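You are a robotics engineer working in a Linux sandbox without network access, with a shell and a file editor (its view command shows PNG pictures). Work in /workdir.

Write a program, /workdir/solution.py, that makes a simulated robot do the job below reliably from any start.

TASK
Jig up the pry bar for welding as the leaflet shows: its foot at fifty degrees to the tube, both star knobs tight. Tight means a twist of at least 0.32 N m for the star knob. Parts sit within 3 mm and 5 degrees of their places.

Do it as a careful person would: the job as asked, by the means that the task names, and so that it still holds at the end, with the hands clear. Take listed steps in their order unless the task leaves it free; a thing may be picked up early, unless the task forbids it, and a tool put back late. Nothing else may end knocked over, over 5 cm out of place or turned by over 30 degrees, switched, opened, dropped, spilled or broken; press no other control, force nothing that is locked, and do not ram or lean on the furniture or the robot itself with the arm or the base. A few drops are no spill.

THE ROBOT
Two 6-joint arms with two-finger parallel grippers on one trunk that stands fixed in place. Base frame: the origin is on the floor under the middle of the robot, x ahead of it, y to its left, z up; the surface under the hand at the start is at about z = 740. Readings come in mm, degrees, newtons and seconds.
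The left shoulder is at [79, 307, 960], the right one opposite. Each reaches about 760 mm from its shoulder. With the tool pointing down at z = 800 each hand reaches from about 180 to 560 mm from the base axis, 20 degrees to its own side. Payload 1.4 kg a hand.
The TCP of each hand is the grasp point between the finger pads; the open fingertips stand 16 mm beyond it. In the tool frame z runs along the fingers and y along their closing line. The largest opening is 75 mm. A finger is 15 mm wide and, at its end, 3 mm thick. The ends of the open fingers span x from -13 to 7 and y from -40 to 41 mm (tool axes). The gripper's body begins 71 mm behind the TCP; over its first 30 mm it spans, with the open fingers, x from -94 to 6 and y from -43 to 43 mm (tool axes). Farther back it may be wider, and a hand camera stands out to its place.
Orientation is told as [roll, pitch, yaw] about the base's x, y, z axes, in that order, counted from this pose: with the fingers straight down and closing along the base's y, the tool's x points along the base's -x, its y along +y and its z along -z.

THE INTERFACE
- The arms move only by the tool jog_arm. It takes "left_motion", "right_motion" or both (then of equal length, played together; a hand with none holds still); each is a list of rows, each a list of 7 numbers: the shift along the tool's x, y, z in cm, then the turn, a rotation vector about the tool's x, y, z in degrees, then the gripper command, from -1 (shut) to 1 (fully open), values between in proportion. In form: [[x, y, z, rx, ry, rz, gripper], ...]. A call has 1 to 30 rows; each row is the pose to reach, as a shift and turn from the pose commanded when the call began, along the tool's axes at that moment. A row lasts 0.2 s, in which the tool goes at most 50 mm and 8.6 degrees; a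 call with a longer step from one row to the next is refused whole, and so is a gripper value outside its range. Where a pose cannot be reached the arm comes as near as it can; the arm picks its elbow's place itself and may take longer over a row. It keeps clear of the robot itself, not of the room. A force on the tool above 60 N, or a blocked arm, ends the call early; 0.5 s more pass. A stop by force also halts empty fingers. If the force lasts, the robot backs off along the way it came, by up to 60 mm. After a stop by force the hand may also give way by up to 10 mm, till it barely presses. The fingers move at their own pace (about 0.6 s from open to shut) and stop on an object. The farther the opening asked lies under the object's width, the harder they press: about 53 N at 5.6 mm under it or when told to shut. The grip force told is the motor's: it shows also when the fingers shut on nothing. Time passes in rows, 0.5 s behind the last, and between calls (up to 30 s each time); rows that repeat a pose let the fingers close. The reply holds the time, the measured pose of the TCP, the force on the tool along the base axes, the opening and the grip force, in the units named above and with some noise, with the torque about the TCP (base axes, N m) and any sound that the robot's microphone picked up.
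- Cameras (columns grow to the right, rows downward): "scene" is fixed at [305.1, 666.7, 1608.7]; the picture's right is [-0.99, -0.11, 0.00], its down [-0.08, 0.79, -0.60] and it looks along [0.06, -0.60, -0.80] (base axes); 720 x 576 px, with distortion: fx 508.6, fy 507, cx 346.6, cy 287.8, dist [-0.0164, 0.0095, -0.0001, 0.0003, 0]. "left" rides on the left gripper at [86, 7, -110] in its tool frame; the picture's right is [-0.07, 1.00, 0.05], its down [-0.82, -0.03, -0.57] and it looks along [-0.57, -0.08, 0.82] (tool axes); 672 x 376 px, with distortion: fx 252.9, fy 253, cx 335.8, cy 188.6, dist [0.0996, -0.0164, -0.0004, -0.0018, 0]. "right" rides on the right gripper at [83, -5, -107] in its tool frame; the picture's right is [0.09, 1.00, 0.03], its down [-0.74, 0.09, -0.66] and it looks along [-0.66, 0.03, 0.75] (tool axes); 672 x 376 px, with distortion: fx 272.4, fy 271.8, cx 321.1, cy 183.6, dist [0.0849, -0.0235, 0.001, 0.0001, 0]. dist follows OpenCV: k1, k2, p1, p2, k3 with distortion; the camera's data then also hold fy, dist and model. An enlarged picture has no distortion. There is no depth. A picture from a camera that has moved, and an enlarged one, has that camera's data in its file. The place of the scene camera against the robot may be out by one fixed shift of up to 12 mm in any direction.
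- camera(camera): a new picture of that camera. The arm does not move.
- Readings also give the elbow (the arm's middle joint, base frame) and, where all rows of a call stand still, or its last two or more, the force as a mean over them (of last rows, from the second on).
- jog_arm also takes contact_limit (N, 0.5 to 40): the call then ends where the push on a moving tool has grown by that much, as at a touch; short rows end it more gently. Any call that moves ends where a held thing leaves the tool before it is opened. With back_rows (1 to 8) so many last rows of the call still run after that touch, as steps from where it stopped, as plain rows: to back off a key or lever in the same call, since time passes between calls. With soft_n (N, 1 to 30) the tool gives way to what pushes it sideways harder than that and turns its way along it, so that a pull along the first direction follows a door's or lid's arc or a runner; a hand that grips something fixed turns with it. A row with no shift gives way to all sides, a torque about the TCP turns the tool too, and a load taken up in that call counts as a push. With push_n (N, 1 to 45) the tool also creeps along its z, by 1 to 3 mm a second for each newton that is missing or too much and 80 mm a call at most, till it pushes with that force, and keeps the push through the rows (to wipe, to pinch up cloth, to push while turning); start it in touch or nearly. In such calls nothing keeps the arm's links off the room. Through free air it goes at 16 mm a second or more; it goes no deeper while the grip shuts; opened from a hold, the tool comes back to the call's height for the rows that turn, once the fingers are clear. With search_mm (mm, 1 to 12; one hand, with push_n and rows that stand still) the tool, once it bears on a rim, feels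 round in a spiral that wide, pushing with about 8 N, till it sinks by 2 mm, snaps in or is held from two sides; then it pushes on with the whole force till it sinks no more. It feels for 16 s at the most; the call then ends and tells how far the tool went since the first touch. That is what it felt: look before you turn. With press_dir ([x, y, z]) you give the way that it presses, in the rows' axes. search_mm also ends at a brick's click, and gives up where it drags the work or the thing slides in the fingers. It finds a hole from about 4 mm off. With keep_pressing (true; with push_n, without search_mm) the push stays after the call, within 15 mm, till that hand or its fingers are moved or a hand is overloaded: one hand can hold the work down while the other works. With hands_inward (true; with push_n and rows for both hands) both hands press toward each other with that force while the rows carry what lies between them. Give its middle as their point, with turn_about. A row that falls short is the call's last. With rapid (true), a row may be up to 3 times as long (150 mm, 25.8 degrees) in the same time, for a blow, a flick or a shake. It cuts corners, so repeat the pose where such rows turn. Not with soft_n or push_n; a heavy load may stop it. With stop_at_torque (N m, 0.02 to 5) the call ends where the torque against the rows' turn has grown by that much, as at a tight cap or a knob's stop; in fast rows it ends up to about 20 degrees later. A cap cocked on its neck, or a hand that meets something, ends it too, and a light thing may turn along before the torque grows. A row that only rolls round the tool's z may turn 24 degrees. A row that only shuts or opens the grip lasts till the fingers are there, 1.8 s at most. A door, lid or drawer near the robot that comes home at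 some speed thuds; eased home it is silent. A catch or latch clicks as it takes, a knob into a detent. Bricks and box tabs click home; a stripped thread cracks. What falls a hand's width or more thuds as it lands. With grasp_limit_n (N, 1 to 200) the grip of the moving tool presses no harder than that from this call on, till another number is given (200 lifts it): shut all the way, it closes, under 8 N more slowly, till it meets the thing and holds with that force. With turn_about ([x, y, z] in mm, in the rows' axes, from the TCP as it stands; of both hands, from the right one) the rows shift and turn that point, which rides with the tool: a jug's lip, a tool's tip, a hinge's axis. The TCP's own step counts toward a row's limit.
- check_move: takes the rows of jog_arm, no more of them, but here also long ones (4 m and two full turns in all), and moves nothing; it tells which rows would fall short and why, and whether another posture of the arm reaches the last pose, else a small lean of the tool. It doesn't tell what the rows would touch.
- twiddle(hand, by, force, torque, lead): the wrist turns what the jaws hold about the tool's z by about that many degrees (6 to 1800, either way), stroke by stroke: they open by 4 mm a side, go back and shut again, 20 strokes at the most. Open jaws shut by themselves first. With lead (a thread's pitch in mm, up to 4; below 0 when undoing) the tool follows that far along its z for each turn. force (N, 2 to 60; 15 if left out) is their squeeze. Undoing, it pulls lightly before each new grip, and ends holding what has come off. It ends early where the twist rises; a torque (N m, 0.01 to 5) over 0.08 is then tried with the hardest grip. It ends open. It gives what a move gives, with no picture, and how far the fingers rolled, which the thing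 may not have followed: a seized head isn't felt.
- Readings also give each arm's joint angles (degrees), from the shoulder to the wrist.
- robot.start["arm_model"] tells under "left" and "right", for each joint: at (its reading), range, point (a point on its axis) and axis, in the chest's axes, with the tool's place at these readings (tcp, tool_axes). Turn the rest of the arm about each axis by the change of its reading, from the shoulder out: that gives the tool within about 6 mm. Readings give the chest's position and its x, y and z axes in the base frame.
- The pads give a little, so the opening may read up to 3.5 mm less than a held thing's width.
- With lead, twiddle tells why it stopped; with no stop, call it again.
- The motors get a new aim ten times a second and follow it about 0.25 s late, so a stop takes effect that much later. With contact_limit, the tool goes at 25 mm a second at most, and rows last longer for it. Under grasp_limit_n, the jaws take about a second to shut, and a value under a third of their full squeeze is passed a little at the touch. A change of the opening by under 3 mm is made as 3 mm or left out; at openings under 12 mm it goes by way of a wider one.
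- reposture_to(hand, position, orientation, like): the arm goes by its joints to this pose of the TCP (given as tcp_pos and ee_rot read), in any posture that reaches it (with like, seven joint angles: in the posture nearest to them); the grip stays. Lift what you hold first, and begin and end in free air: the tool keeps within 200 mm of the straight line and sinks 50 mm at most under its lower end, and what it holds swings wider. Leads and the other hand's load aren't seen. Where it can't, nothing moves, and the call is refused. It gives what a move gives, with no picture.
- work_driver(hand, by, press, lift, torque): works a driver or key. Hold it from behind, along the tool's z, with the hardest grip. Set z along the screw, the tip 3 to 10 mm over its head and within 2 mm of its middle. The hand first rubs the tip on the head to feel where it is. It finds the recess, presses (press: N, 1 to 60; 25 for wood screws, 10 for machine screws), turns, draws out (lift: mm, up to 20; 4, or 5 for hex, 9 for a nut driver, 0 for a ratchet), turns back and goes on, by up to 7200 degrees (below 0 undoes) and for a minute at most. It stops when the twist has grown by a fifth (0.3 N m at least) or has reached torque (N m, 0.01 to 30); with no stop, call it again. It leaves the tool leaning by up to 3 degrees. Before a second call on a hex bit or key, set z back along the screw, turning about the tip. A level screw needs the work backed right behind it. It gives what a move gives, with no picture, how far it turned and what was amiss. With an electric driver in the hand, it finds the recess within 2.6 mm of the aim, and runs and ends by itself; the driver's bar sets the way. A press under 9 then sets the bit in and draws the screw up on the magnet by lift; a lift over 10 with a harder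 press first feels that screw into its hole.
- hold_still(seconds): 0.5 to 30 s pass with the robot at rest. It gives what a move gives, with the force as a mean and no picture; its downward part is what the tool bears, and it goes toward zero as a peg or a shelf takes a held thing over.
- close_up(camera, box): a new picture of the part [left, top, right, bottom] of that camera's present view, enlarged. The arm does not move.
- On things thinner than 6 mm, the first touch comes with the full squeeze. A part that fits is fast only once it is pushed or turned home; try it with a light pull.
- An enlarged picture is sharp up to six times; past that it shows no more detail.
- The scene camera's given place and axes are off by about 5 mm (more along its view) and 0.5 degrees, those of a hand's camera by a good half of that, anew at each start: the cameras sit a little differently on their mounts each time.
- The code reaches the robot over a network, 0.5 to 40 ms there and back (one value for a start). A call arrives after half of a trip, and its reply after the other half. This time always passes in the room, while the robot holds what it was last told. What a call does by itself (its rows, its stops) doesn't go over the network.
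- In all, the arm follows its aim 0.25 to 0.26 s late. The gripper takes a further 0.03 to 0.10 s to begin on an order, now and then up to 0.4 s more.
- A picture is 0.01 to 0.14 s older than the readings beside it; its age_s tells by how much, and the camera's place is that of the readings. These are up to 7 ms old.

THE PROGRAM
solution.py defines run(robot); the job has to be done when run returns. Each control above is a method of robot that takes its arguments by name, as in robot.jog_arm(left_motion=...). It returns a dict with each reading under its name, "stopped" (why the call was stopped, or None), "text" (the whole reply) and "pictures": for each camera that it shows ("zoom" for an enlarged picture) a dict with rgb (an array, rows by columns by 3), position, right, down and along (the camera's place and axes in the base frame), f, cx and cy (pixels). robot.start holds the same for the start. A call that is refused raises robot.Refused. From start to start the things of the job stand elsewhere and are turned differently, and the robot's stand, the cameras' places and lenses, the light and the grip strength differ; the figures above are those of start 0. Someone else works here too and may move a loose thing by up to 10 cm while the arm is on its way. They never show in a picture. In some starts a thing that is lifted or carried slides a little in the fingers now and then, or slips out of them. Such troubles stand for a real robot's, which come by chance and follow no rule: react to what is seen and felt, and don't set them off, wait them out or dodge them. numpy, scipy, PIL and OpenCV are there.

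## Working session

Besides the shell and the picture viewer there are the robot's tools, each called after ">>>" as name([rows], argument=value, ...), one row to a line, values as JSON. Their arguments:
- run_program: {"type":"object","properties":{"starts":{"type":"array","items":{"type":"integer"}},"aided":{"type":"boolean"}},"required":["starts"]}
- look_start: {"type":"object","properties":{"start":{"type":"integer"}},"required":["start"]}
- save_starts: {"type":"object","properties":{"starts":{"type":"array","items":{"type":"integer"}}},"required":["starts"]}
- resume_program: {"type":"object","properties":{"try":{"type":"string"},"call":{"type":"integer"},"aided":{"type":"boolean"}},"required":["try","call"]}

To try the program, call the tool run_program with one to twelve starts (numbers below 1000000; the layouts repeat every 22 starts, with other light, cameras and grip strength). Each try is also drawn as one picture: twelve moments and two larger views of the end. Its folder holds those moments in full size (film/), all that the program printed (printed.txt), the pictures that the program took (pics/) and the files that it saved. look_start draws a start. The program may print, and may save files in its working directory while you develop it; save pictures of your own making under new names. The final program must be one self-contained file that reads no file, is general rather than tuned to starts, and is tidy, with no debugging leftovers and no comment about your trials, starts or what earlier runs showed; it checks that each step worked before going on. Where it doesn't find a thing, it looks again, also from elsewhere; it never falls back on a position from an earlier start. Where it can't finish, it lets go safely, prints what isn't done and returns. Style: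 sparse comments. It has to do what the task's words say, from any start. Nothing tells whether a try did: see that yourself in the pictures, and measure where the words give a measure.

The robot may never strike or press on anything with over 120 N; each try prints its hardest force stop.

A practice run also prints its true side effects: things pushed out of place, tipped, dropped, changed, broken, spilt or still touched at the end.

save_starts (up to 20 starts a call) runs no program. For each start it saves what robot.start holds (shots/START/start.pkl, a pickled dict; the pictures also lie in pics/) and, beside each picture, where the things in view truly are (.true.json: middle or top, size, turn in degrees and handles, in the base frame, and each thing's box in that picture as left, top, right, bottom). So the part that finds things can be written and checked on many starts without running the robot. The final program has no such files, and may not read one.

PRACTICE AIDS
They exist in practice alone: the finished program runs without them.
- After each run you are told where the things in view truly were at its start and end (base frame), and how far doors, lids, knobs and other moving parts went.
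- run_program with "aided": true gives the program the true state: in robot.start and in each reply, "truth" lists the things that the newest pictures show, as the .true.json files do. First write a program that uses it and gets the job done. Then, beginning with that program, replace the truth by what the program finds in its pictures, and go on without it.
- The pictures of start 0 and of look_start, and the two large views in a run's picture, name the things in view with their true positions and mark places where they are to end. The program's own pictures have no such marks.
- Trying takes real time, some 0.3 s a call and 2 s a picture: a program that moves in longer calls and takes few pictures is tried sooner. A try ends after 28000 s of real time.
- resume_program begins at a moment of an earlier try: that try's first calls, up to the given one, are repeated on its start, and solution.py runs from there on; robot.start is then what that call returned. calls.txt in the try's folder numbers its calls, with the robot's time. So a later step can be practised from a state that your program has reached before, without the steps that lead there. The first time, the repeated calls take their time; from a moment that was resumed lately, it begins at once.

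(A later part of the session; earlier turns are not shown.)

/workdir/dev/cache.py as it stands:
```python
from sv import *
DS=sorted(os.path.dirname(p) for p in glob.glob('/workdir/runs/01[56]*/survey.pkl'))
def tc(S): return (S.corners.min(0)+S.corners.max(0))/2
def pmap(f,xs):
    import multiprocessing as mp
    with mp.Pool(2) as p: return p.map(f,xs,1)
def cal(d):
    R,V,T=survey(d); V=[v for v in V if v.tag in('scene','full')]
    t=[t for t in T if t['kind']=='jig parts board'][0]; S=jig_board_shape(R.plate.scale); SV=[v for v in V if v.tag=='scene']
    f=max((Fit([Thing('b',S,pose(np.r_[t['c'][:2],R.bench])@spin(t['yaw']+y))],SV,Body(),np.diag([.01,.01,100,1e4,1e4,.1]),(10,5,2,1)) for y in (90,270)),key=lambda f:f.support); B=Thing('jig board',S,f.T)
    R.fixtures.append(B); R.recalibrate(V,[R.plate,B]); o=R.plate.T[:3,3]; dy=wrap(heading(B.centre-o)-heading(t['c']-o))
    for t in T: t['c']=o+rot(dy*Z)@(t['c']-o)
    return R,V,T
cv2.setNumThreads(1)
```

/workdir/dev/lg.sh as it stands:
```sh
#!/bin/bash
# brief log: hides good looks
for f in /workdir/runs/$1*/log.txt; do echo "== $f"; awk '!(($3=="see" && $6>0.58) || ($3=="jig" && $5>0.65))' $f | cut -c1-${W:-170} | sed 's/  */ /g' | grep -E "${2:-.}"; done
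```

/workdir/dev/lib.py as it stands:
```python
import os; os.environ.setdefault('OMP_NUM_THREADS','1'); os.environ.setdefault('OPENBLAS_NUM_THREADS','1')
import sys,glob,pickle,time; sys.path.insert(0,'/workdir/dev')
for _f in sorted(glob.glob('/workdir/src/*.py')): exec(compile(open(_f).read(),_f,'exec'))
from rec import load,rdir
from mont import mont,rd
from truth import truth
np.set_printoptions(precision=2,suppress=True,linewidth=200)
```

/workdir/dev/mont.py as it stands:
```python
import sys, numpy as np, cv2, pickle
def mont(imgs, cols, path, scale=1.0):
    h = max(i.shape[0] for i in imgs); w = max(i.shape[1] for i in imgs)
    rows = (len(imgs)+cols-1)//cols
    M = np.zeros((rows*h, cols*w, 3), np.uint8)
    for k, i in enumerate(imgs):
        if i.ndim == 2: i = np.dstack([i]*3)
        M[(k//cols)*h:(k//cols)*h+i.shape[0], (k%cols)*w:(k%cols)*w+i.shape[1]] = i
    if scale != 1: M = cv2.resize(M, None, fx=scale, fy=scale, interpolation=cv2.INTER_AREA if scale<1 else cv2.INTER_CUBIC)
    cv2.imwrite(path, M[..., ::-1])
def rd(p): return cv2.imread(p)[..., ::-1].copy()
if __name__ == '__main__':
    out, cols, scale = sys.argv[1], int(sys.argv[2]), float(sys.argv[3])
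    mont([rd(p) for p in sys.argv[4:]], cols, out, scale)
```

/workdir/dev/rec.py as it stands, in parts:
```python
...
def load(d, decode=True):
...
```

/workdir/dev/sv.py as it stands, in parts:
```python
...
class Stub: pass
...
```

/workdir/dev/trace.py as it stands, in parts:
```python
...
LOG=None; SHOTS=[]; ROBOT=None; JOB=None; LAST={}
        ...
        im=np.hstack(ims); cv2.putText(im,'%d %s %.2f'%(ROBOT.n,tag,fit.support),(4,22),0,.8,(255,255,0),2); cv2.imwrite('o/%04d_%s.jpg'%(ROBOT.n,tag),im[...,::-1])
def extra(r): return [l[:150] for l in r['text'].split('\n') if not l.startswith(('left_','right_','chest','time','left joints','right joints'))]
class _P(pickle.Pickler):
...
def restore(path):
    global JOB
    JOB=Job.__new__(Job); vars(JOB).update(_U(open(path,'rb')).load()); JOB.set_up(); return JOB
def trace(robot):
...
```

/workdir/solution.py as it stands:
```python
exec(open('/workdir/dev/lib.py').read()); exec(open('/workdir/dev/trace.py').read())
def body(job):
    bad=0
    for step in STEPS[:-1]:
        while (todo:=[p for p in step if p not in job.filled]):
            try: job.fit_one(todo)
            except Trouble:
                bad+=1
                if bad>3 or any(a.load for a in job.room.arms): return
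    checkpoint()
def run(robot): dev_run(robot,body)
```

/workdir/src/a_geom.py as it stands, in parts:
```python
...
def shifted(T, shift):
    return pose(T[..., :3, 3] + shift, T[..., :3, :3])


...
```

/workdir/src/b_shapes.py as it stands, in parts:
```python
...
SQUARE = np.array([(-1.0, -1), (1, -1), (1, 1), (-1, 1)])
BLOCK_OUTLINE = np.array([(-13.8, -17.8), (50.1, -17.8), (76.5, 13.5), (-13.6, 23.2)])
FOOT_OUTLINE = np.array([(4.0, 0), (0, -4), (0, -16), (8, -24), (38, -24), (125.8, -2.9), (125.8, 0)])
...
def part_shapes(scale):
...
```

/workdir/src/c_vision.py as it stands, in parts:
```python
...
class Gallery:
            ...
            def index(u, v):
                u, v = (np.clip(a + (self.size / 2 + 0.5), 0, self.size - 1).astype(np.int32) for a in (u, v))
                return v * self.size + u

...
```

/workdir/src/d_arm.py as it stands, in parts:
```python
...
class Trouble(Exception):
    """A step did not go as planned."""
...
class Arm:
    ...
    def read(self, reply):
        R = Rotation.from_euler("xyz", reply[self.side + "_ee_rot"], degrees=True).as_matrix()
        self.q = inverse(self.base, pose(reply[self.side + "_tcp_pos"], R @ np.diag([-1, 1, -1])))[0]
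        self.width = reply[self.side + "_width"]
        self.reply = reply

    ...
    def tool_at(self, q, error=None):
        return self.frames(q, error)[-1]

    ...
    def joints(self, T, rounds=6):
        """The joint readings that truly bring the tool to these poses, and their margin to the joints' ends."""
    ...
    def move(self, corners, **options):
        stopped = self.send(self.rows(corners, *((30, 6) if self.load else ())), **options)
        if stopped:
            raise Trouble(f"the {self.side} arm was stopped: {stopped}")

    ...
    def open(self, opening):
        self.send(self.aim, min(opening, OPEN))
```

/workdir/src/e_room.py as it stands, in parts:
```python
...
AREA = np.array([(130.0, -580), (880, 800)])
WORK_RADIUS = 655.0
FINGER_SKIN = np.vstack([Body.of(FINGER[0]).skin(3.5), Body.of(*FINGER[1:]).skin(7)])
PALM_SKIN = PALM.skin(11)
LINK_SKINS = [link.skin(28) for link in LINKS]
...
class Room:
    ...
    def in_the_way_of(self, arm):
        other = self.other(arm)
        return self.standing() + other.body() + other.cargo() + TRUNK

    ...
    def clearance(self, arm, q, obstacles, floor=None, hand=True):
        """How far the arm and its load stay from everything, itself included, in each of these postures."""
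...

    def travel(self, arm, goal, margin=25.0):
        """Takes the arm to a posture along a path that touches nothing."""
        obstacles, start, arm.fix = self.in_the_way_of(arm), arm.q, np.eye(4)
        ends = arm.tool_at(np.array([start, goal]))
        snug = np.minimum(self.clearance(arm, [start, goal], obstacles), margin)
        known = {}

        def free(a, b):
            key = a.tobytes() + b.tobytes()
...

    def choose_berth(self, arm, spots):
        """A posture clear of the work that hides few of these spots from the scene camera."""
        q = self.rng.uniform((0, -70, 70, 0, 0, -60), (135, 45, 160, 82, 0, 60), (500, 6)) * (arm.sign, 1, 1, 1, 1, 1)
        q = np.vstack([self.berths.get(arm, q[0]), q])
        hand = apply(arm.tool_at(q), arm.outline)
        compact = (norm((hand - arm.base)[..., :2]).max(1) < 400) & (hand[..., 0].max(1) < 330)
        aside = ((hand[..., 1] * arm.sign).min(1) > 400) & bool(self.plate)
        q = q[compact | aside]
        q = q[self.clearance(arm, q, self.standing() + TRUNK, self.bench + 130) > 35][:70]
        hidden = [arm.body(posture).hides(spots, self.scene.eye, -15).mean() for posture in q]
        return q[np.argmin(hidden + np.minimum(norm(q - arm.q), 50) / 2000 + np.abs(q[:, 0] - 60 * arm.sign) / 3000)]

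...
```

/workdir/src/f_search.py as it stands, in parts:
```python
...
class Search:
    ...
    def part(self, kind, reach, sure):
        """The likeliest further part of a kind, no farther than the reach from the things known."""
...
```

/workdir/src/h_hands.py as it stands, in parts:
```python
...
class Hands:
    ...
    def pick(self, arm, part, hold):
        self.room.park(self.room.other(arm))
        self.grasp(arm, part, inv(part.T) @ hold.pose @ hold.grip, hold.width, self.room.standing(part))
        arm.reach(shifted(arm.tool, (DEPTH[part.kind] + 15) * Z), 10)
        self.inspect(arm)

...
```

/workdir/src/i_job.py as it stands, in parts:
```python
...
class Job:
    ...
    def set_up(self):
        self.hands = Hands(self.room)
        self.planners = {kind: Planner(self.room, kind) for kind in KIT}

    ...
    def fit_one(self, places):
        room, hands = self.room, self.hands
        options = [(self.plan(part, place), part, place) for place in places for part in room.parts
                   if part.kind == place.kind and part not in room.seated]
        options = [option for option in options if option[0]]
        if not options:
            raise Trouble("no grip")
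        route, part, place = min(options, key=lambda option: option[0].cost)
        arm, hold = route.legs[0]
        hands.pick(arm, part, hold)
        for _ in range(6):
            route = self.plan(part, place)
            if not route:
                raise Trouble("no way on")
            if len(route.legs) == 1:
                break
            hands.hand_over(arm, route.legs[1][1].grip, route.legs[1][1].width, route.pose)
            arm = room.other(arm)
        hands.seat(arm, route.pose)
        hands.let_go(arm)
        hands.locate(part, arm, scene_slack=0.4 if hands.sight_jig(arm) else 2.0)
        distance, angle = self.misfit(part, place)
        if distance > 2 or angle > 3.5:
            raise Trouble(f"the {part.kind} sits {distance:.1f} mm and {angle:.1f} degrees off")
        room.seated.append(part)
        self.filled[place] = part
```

```bash
cd /workdir && dev/lg.sh 022
```

```text
== /workdir/runs/022_start56/log.txt
 0 0 pick saddle left cost 0.8 lean 14
 11 166 grasped 26.8 of 27.4 [ 0.1 -0.1 -0.4]
 14 167 seat saddle left lean 15
 26 176 aimed 0.8 [-0.5 -0.6 13.7] [ 0. -0.1 -0. ]
 29 179 pressed 9.2/-0.8/-1 2.7/-0.3/0 -1.0/1.5/5 [-0.7 0.3 -1. ] [4.7, 0.2, 5.4]
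 34 181 MISFIT saddle 0.9 mm 0.4 deg [ 0.5 0.5 -0.5]
 34 181 pick saddle left cost 1.5 lean 30
 47 194 grasped 27.2 of 27.4 [ 1.8 -0.5 1.3]
 50 195 seat saddle left lean 30
 62 206 aimed 0.6 [-0.2 -0.5 14.1] [-0. 0.2 0.3]
 65 209 pressed 8.7/-1.8/-1 2.5/-1.0/1 -2.2/0.3/16 [ 0.6 -0.2 -2.2] [-7.4, 1.9, 15.7]
 70 211 MISFIT saddle 0.5 mm 0.4 deg [-0.3 0.2 -0.4]
 70 211 pick chill left cost 1.9 lean 0
 82 221 grasped 30.4 of 31.1 [-0.2 -0.2 -0.1]
 85 222 seat chill left lean 0
 101 232 aimed 0.2 [ 0.1 -0.1 14.9] [ 0.2 -0.2 0.1]
 104 235 pressed 10.0/0.8/2 3.0/0.8/2 -0.8/1.7/3 [-0.4 0.6 -0.8] [0.4, 0.6, 3.2]
 109 237 MISFIT chill 1.2 mm 1.0 deg [ 0.6 0. -1.1]
 109 237 pick pin right cost 0.8 lean 0
 124 271 grasped 18.4 of 19.3 [-1. -0.3 1. ]
 127 273 seat pin right lean 0
 145 285 aimed 2.5 [ 2. 1.5 13.7] [ 0.1 -0.1 -0.3]
 148 287 pressed 9.6/0.1/-0 4.5/2.0/0 -1.0/1.5/4 [-0. 0.4 -1. ] [-0.7, -1.5, 4.2]
 153 290 MISFIT pin 0.2 mm 0.1 deg [ 0.2 -0.1 0.1]
 153 290 pick pin left cost 0.8 lean 0
 168 322 grasped 18.4 of 19.3 [ 1. -1.5 0.3]
 171 323 see pin l 0.58 [0.7 0.5] d [-1. 0.7 -1. ] [ 0.2 -0.1 -0.2] sc 1.5
 171 323 seat pin left lean 0
 186 337 aimed 0.9 [ 0.7 0.5 15.4] [-0.1 -0.1 0.1]
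 189 339 pressed 10.8/1.2/2 4.7/2.1/0 -1.5/1.0/1 [ 0.7 0.3 -1.5] [0.4, -0.6, 0.7]
 194 342 MISFIT pin 0.3 mm 0.1 deg [0.1 0.1 0.3]
 194 342 pick pin right cost 0.9 lean 15
 205 359 grasped 18.4 of 19.5 [ 0.2 0.4 -0.4]
 208 360 seat pin right lean 15
 218 368 aimed 0.4 [-0.1 -0.4 16.1] [-0. 0.2 0.1]
 221 371 pressed 10.2/1.1/0 2.0/-0.1/1 -0.9/1.6/3 [ 0.7 0.4 -0.9] [1.6, 4.3, 2.8]
 226 373 MISFIT pin 0.5 mm 0.5 deg [ 0.1 -0.4 -0.2]
 226 373 pick block left cost 0.8 lean 14
 237 390 grasped 36.8 of 38.0 [ 0.6 0.3 -1.2]
 240 391 seat block left lean 14
 255 406 aimed 0.8 [-0.7 -0.5 14.9] [-0.1 -0. 0.1]
 259 419 > l the left tool went since the first touch: [2.5, -4.4, -6.7] | stopped in row 2 (left hand): it sank and bears again, or is held from two sides; the comma
 260 419 pressed 10.4/0.1/3 9.1/5.9/9 2.4/0.0/3 1.5/4.0/8 [3.4 1.8 4.4] [0.8, 0.1, 8.5]
 265 422 MISFIT block 2.9 mm 0.3 deg [ 2.1 2.1 -0.2]
 265 422 TROUBLE the block sits 2.9 mm and 0.3 degrees off
 265 422 pick block left cost 0.8 lean 0
 278 431 grasped 36.8 of 37.7 [-0.4 0.1 -0.4]
 281 432 seat block left lean 0
 293 437 aimed 0.7 [ 0.5 -0.5 15.5] [-0.3 -0.2 0. ]
 296 440 pressed 9.7/-1.3/1 2.3/-1.8/-1 -1.3/1.3/4 [ 1. 1.5 -1.4] [-4.0, 2.0, 4.2]
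 301 442 MISFIT block 2.5 mm 0.3 deg [ 1.7 1.9 -0.3]
 301 442 TROUBLE the block sits 2.5 mm and 0.3 degrees off
 301 442 pick block left cost 0.8 lean 0
 314 452 grasped 36.8 of 37.7 [ 0.4 0.3 -0. ]
 317 453 seat block left lean 0
 329 458 aimed 0.3 [-0. -0.4 15.1] [-0.2 -0.3 0.2]
 332 461 pressed 9.3/-0.9/2 1.5/-1.7/0 -1.4/1.1/7 [ 1.1 1.4 -1.6] [2.2, -0.8, 7.1]
 337 463 MISFIT block 2.5 mm 0.4 deg [ 1.6 1.8 -0.6]
 337 463 TROUBLE the block sits 2.5 mm and 0.4 degrees off
 337 463 pick block left cost 0.8 lean 0
 350 472 grasped 36.8 of 37.7 [-0.3 -1. 0.4]
 353 474 seat block left lean 0
 363 478 aimed 0.7 [-0.6 -0.3 15.2] [0.2 0. 0.4]
 366 481 pressed 9.6/-0.9/1 1.8/-1.7/0 -1.2/1.3/8 [ 1.2 1.2 -1.4] [-0.6, 0.4, 7.6]
 371 483 MISFIT block 2.5 mm 0.3 deg [ 1.7 1.8 -0.5]
 371 483 TROUBLE the block sits 2.5 mm and 0.3 degrees off
 371 483 END cpu 57 mem 347 6
```

```bash
cd /workdir && python - <<'E'
p='src/b_shapes.py'; s=open(p).read()
s=s.replace("[(-13.8, -17.8), (50.1, -17.8), (76.5, 13.5), (-13.6, 23.2)]","[(-12.0, -16), (51.8, -16), (78.2, 15.4), (-12, 25)]")
open(p,'w').write(s)
p='dev/trace.py'; s=open(p).read()
s=s.replace(".load()); JOB.set_up(); return JOB",""".load()); R=JOB.room; R.shapes=part_shapes(R.plate.scale)
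    for p in R.parts: p.shape=R.shapes[p.kind]
    JOB.set_up(); return JOB""")
s=s.replace("l[:150] for","l[:110] for")
open(p,'w').write(s)
import sys; sys.path.insert(0,'dev')
from rec import load
print([l for l in load('runs/022_start56',False)[259][2]['text'].split('\n') if 'stopped' in l])
E
echo 022_start56/cp/0226.pkl > resume.txt; head -2 runs/022_start56/calls.txt; wc -l runs/022_start56/calls.txt
```

```text
['stopped in row 2 (left hand): it sank and bears again, or is held from two sides; the commanded pose is now the measured one']
1 4.1 s jog_arm
2 6.2 s jog_arm
463 runs/022_start56/calls.txt
```

```bash
cd /workdir && cp runs/022_start56/cp/0226.pkl runs/022_start56/cp/0318.pkl && echo 022_start56/cp/0318.pkl > resume.txt && sed -i 's/^    JOB=Job.__new__(Job);/    ROBOT.n=int(path[-8:-4]); JOB=Job.__new__(Job);/' dev/trace.py
```

```text
(no output)
```

>>> resume_program(try="022_start56", call=318, aided=true)

```text
start 56: the program ran to its end; ended at 453 s after 73 calls; force stops 0; side effects: jig tube is still touched; picture: runs/023_start56/film.png
truly, at the start (base frame, mm): jig plate middle [403.0, 225.0, 780.0], turned -89.0 degrees; stop pin middle [286.0, -116.0, 761.0], turned 56.0 degrees; stop pin middle [342.0, -221.0, 761.0], turned 180.0 degrees; stop pin middle [594.0, -162.0, 761.0], turned 97.0 degrees; tube saddle middle [288.0, -236.0, 759.0], turned 179.0 degrees; clamp strap middle [270.0, 537.0, 775.0], turned 97.0 degrees; tube saddle middle [307.0, 477.0, 765.0], turned 5.0 degrees; clamp strap middle [263.0, 600.0, 775.0], turned 97.0 degrees; copper chill block middle [229.0, 468.0, 758.0], turned 140.0 degrees; angle block middle [378.0, 600.0, 764.0], turned 97.0 degrees; handle tube middle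 [512.0, -114.0, 774.0], turned 94.0 degrees; steel sleeve middle [396.0, -197.0, 768.0], turned 28.0 degrees; forged bar foot middle [394.0, -66.0, 773.0], turned 9.0 degrees; star knob middle [445.0, -199.0, 762.0], turned 76.0 degrees; star knob middle [448.0, -255.0, 762.0], turned 159.0 degrees; bar parts board middle [460.0, -134.0, 752.0], turned -173.0 degrees
truly, at the end (base frame, mm): jig plate middle [403.0, 225.0, 780.0], turned -89.0 degrees; stop pin middle [354.0, 403.0, 774.0], turned 110.0 degrees; tube saddle middle [356.0, 259.0, 773.0], turned -89.0 degrees; clamp strap middle [270.0, 537.0, 775.0], turned 97.0 degrees; tube saddle middle [355.0, 346.0, 773.0], turned 91.0 degrees; clamp strap middle [263.0, 600.0, 775.0], turned 97.0 degrees; copper chill block middle [357.0, 195.0, 766.0], turned 72.0 degrees; angle block middle [414.0, 109.0, 772.0], turned -89.0 degrees; handle tube middle [405.0, 193.0, 912.0], turned 75.0 degrees; forged bar foot middle [394.0, -66.0, 773.0], turned 9.0 degrees; star knob middle [445.0, -199.0, 762.0], turned 76.0 degrees; star knob middle [448.0, -255.0, 762.0], turned 159.0 degrees; leaflet middle [686.0, 324.0, 878.0], turned -94.0 degrees; jig parts board middle [343.0, 545.0, 765.0], turned 97.0 degrees; bar parts board middle [460.0, -134.0, 752.0], turned -173.0 degrees
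```

```bash
cd /workdir && dev/lg.sh 023
```

```text
== /workdir/runs/023_start56/log.txt
 318 0 pick block left cost 0.9 lean 14
 330 391 grasped 37.2 of 38.2 [-0.1 -0.3 -1.5]
 333 393 seat block left lean 14
 348 407 aimed 0.9 [-0.6 -0.6 15.3] [-0.1 0.4 0. ]
 351 410 pressed 10.6/-0.2/-1 4.1/0.3/0 -0.9/1.7/3 [-0.3 -0.3 -0.5] [-3.6, 2.9, 2.7]
 356 412 MISFIT block 0.7 mm 0.3 deg [ 0.5 0.3 -0.5]
 356 412 pick tube right cost 1.2 lean 30
 370 431 grasped 39.2 of 38.7 [-0.1 -1. -0.8]
 373 432 hand over from right
 387 450 grasped 38.8 of 38.7 [ 0.4 -0.5 -0. ]
 391 453 seat tube left lean 30
 391 453 TROUBLE the right arm finds no free path
 391 453 END cpu 6 mem 160 7
```

```bash
cd /workdir && python - <<'E'
p='src/e_room.py'; s=open(p).read()
a=s.index("    def travel("); b=s.index("    def choose_berth(")
s=s[:a]+'''    def path(self, arm, goal, margin):
        """Corners of a joint path to a posture that keeps the margin, or as much of it as its ends allow."""
        obstacles, start = self.in_the_way_of(arm), arm.q
        ends = arm.tool_at(np.array([start, goal]))
        snug = np.minimum(self.clearance(arm, [start, goal], obstacles), margin)

        def free(a, b):
            q = np.linspace(a, b, 4 + int(np.abs(b - a) @ JOINT_REACH / 20))
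            for some in (q[::-6], q):
                distance, angle = gap(ends[:, None], arm.tool_at(some)[None])
                need = np.minimum(snug[:, None] - 3 + (distance + angle) * margin / 250, margin).min(0)
                if (self.clearance(arm, some, obstacles) < need).any():
                    return False
            return True

        def exits(length):
            for branches, T in zip(trees, ends):
                for way in (Z, -T[:3, 2]):
                    q, spare = arm.joints(shifted(T, length * way))
                    q = q if spare > 0 else np.clip(branches[0][0] - (0, length / 7, 0, 0, 0, 0), LOW, HIGH)
                    yield q

        def detours():
            for length in (40, 90, 160):
                yield from exits(length)
            for attempt in range(120):
                via = start + self.rng.uniform(0, 1, 6) * (goal - start) + self.rng.normal(0, 8 + attempt / 4, 6)
                yield np.clip(via + (0, -20, 5, 0, 0, 0), LOW + (4, 4, 27, 4, 4, 4), HIGH - 4)

        trees = [[[start]], [[goal]]]
        if free(start, goal):
            return [goal]
        for via in detours():
            links = [next((branch + [via] for branch in branches[:7] + branches[7:][-3:] if free(branch[-1], via)), None)
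                     for branches in trees]
            if all(links):
                return links[0][1:] + links[1][-2::-1]
            for branches, link in zip(trees, links):
                branches += [link] * bool(link)
        return None

    def travel(self, arm, goal):
        """Takes the arm to a posture along a path that touches nothing."""
        corners = self.path(arm, goal, 25) or self.path(arm, goal, 12)
        if not corners:
            raise Trouble(f"the {arm.side} arm finds no free path")
        arm.fix = np.eye(4)
        arm.move(corners)

'''+s[b:]
s=s.replace("WORK_RADIUS = 655.0\n","WORK_RADIUS = 655.0\nJOINT_REACH = np.array([6, 6, 5, 3, 3, 2])\n")
open(p,'w').write(s)
E
cat > dev/off.py <<'E'
"""Offline access to a checkpoint: job=cp('023',391)."""
from cache import *
for _f in sorted(glob.glob('/workdir/src/*.py')): exec(compile(open(_f).read(),_f,'exec'))
exec(open('/workdir/dev/trace.py').read())
def cp(run,n,start=''):
    global ROBOT,LOG
    ROBOT=Stub(); LOG=sys.stdout
    return restore(glob.glob('/workdir/runs/%s_start%s*/cp/%04d.pkl'%(run,start,n))[0])
E
cd dev; python - <<'E'
from off import *
j=cp('023',391); R=j.room; a=R.arms[1]; t=time.time(); print(R.clearance(a,[a.q,R.berths[a]],R.in_the_way_of(a)),a.q); print(np.array(R.path(a,R.berths[a],25)),time.time()-t)
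E
cd ..; python - <<'E'
p='src/i_job.py'; s=open(p).read()
s=s.replace("""                   if part.kind == place.kind and part not in room.seated]
""","""                   if part.kind == place.kind and part not in room.seated and held in (None, part)]
""").replace("""        room, hands = self.room, self.hands
""","""        room, hands = self.room, self.hands
        held = next((arm.load for arm in room.arms if arm.load), None)
""").replace("""        hands.pick(arm, part, hold)
""","""        if not held:
            hands.pick(arm, part, hold)
""")
open(p,'w').write(s)
E
echo 023_start56/cp/0391.pkl > resume.txt
```

```text
[ 0.51 14.79] [ 75.16  48.27  92.44 -32.57  57.56 -66.84]
[[ 79.33  43.94  98.07 -31.25  61.5  -63.9 ]
 [-16.63 -38.72  98.69  81.81   0.    29.27]
 [-16.63 -33.01  98.69  81.81   0.    29.27]] 0.16758966445922852
```

>>> resume_program(try="023_start56", call=391, aided=true)

```text
start 56: the program ran to its end; ended at 642 s after 186 calls; force stops 0; side effects: the hand isn't clear of jig strap0; picture: runs/024_start56/film.png
truly, at the start (base frame, mm): jig plate middle [403.0, 225.0, 780.0], turned -89.0 degrees; stop pin middle [286.0, -116.0, 761.0], turned 56.0 degrees; stop pin middle [342.0, -221.0, 761.0], turned 180.0 degrees; stop pin middle [594.0, -162.0, 761.0], turned 97.0 degrees; tube saddle middle [288.0, -236.0, 759.0], turned 179.0 degrees; clamp strap middle [270.0, 537.0, 775.0], turned 97.0 degrees; tube saddle middle [307.0, 477.0, 765.0], turned 5.0 degrees; clamp strap middle [263.0, 600.0, 775.0], turned 97.0 degrees; copper chill block middle [229.0, 468.0, 758.0], turned 140.0 degrees; angle block middle [378.0, 600.0, 764.0], turned 97.0 degrees; handle tube middle [512.0, -114.0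, 774.0], turned 94.0 degrees; steel sleeve middle [396.0, -197.0, 768.0], turned 28.0 degrees; forged bar foot middle [394.0, -66.0, 773.0], turned 9.0 degrees; star knob middle [445.0, -199.0, 762.0], turned 76.0 degrees; star knob middle [448.0, -255.0, 762.0], turned 159.0 degrees; bar parts board middle [460.0, -134.0, 752.0], turned -173.0 degrees
truly, at the end (base frame, mm): jig plate middle [403.0, 225.0, 780.0], turned -89.0 degrees; stop pin middle [354.0, 403.0, 774.0], turned 110.0 degrees; stop pin middle [318.0, 139.0, 774.0], turned -153.0 degrees; stop pin middle [372.0, 74.0, 774.0], turned 129.0 degrees; tube saddle middle [356.0, 259.0, 773.0], turned -89.0 degrees; clamp strap middle [392.0, 260.0, 783.0], turned -91.0 degrees; tube saddle middle [355.0, 346.0, 773.0], turned 91.0 degrees; clamp strap middle [391.0, 347.0, 783.0], turned -89.0 degrees; copper chill block middle [357.0, 195.0, 766.0], turned 72.0 degrees; angle block middle [414.0, 109.0, 772.0], turned -89.0 degrees; handle tube middle [356.0, 248.0, 789.0], turned -90.0 degrees; steel sleeve middle [357.0, 196.0, 796.0], turned 50.0 degrees; forged bar foot middle [372.0, 92.0, 786.0], turned -39.0 degrees; star knob middle [448.0, -255.0, 762.0], turned 159.0 degrees; leaflet middle [686.0, 324.0, 878.0], turned -94.0 degrees; jig parts board middle [342.0, 545.0, 765.0], turned 97.0 degrees
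```

```bash
cd /workdir && dev/lg.sh 024
```

```text
== /workdir/runs/024_start56/log.txt
 391 0 seat tube left lean 30
 409 478 aimed 0.5 [-0.5 -0.2 19.8] [-0. 0.4 0. ]
 413 482 pressed 16.5/-6.5/-2 8.8/-7.1/-2 3.2/-5.9/-1 -0.5/-2.9/3 [-2.4 0.1 -1.5] [0.1, -0.8, 3.3]
 418 485 MISFIT tube 1.8 mm 0.3 deg [-1.6 0.3 0.7]
 418 485 pick sleeve right cost 2.9 lean 29
 432 502 grasped 18.4 of 19.1 [-0.4 0.3 -0.1]
 435 503 seat sleeve right lean 29
 453 516 aimed 0.1 [-0. 0.1 24.6] [ 0.1 0. -0.2]
 457 520 pressed 20.5/1.2/0 13.9/1.6/1 7.8/2.5/2 0.3/2.0/3 [1.1 0.4 0.3] [3.4, 1.9, 2.8]
 460 522 jig r 0.62 620 [ 2.1 -5.1 -4.4] [ 1.9 0.3 -0.1]
 462 522 MISFIT sleeve 1.4 mm 2.8 deg [-1.3 -0.4 -0.4]
 462 522 pick foot left cost 3.3 lean 0
 475 540 grasped 20.8 of 21.2 [ 0.3 0.2 -0.1]
 478 542 seat foot left lean 0
 490 549 aimed 0.6 [-0.1 -0.4 39.1] [-0.9 -0.2 -0.3]
 496 555 pressed 34.0/-0.7/-4 25.3/-2.4/-4 19.2/-1.5/-3 13.1/-0.5/-4 4.8/-1.8/-3 -1.0/-0.6/-2 [ 0.3 -0.1 -1.3] [-2.2, 0.6, -2.1]
 501 557 MISFIT foot 0.8 mm 0.8 deg [ 0.1 -0.7 -0.4]
 501 557 pick strap left cost 1.3 lean 15
 510 569 grasped 21.2 of 21.5 [-0.3 0.3 0.3]
 513 571 seat strap left lean 15
 526 583 aimed 0.4 [ 0.1 -0.3 25.2] [ 0.1 -0. -0.2]
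 530 587 pressed 20.8/-2.0/0 14.8/-1.1/-1 8.0/-0.8/-0 0.8/-1.0/-1 [0.5 0.2 0.8] [-0.8, 0.4, -0.6]
 535 589 MISFIT strap 0.7 mm 0.4 deg [ 0.2 -0.2 -0.6]
 535 589 pick strap left cost 2.6 lean 14
 545 601 grasped 21.2 of 21.5 [-0.1 0.4 -0.3]
 548 602 seat strap left lean 15
 561 614 jig l 0.59 595 [ 0.4 0.4 -0. ] [-0.4 -0.2 0.1]
 563 616 jig l 0.60 613 [0.1 0. 1. ] [ 0. -0.3 -0.1]
 565 617 jig l 0.60 622 [ 0.1 -0.1 -0.8] [-0.2 0.5 -0.1]
 565 617 aimed 0.6 [-0.7 0.3 27.1] [ 0.1 1.1 -0. ]
 572 639 > l the left tool went since the first touch: [0.0, -1.1, -4.8]
 572 639 pressed 23.2/-1.8/-1 15.9/-2.4/-2 9.1/-2.0/-1 4.2/0.1/5 2.8/5.2/12 0.3/0.0/10 [ 4.4 -1.9 0.1] [8.1, 2.3, 10.5]
 577 641 MISFIT strap 0.5 mm 2.1 deg [ 0. -0.1 0.5]
 577 641 END cpu 17 mem 288 12
```

```bash
cd /workdir && ls && wc -l src/*.py dev/*.py && cat solution.py
```

```text
dev
pics
resume.txt
runs
shots
solution.py
src
start0
worlds
   159 src/a_geom.py
   334 src/b_shapes.py
   534 src/c_vision.py
   192 src/d_arm.py
   335 src/e_room.py
   164 src/f_search.py
   203 src/g_plan.py
   149 src/h_hands.py
    87 src/i_job.py
    25 dev/basic.py
    14 dev/cache.py
    48 dev/cal0.py
    42 dev/cal1.py
    41 dev/cal2.py
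    35 dev/dims.py
     6 dev/feat.py
    20 dev/grip0.py
     7 dev/lib.py
    27 dev/marks0.py
    47 dev/meas0.py
    20 dev/mock.py
    14 dev/mont.py
     8 dev/off.py
     6 dev/prof.py
    51 dev/rec.py
    21 dev/survey_solution.py
    46 dev/sv.py
    19 dev/t1.py
    12 dev/t10.py
     6 dev/t11.py
    13 dev/t2.py
    29 dev/t3.py
     8 dev/t4.py
    12 dev/t5.py
     7 dev/t6.py
    19 dev/t7.py
    23 dev/t8.py
     8 dev/t9.py
    87 dev/trace.py
    17 dev/truth.py
    85 dev/v0.py
     9 dev/world.py
  2989 total
exec(open('/workdir/dev/lib.py').read()); exec(open('/workdir/dev/trace.py').read())
def body(job):
    bad=0
    for step in STEPS[:-1]:
        while (todo:=[p for p in step if p not in job.filled]):
            try: job.fit_one(todo)
            except Trouble:
                bad+=1
                if bad>3 or any(a.load for a in job.room.arms): return
    checkpoint()
def run(robot): dev_run(robot,body)
```

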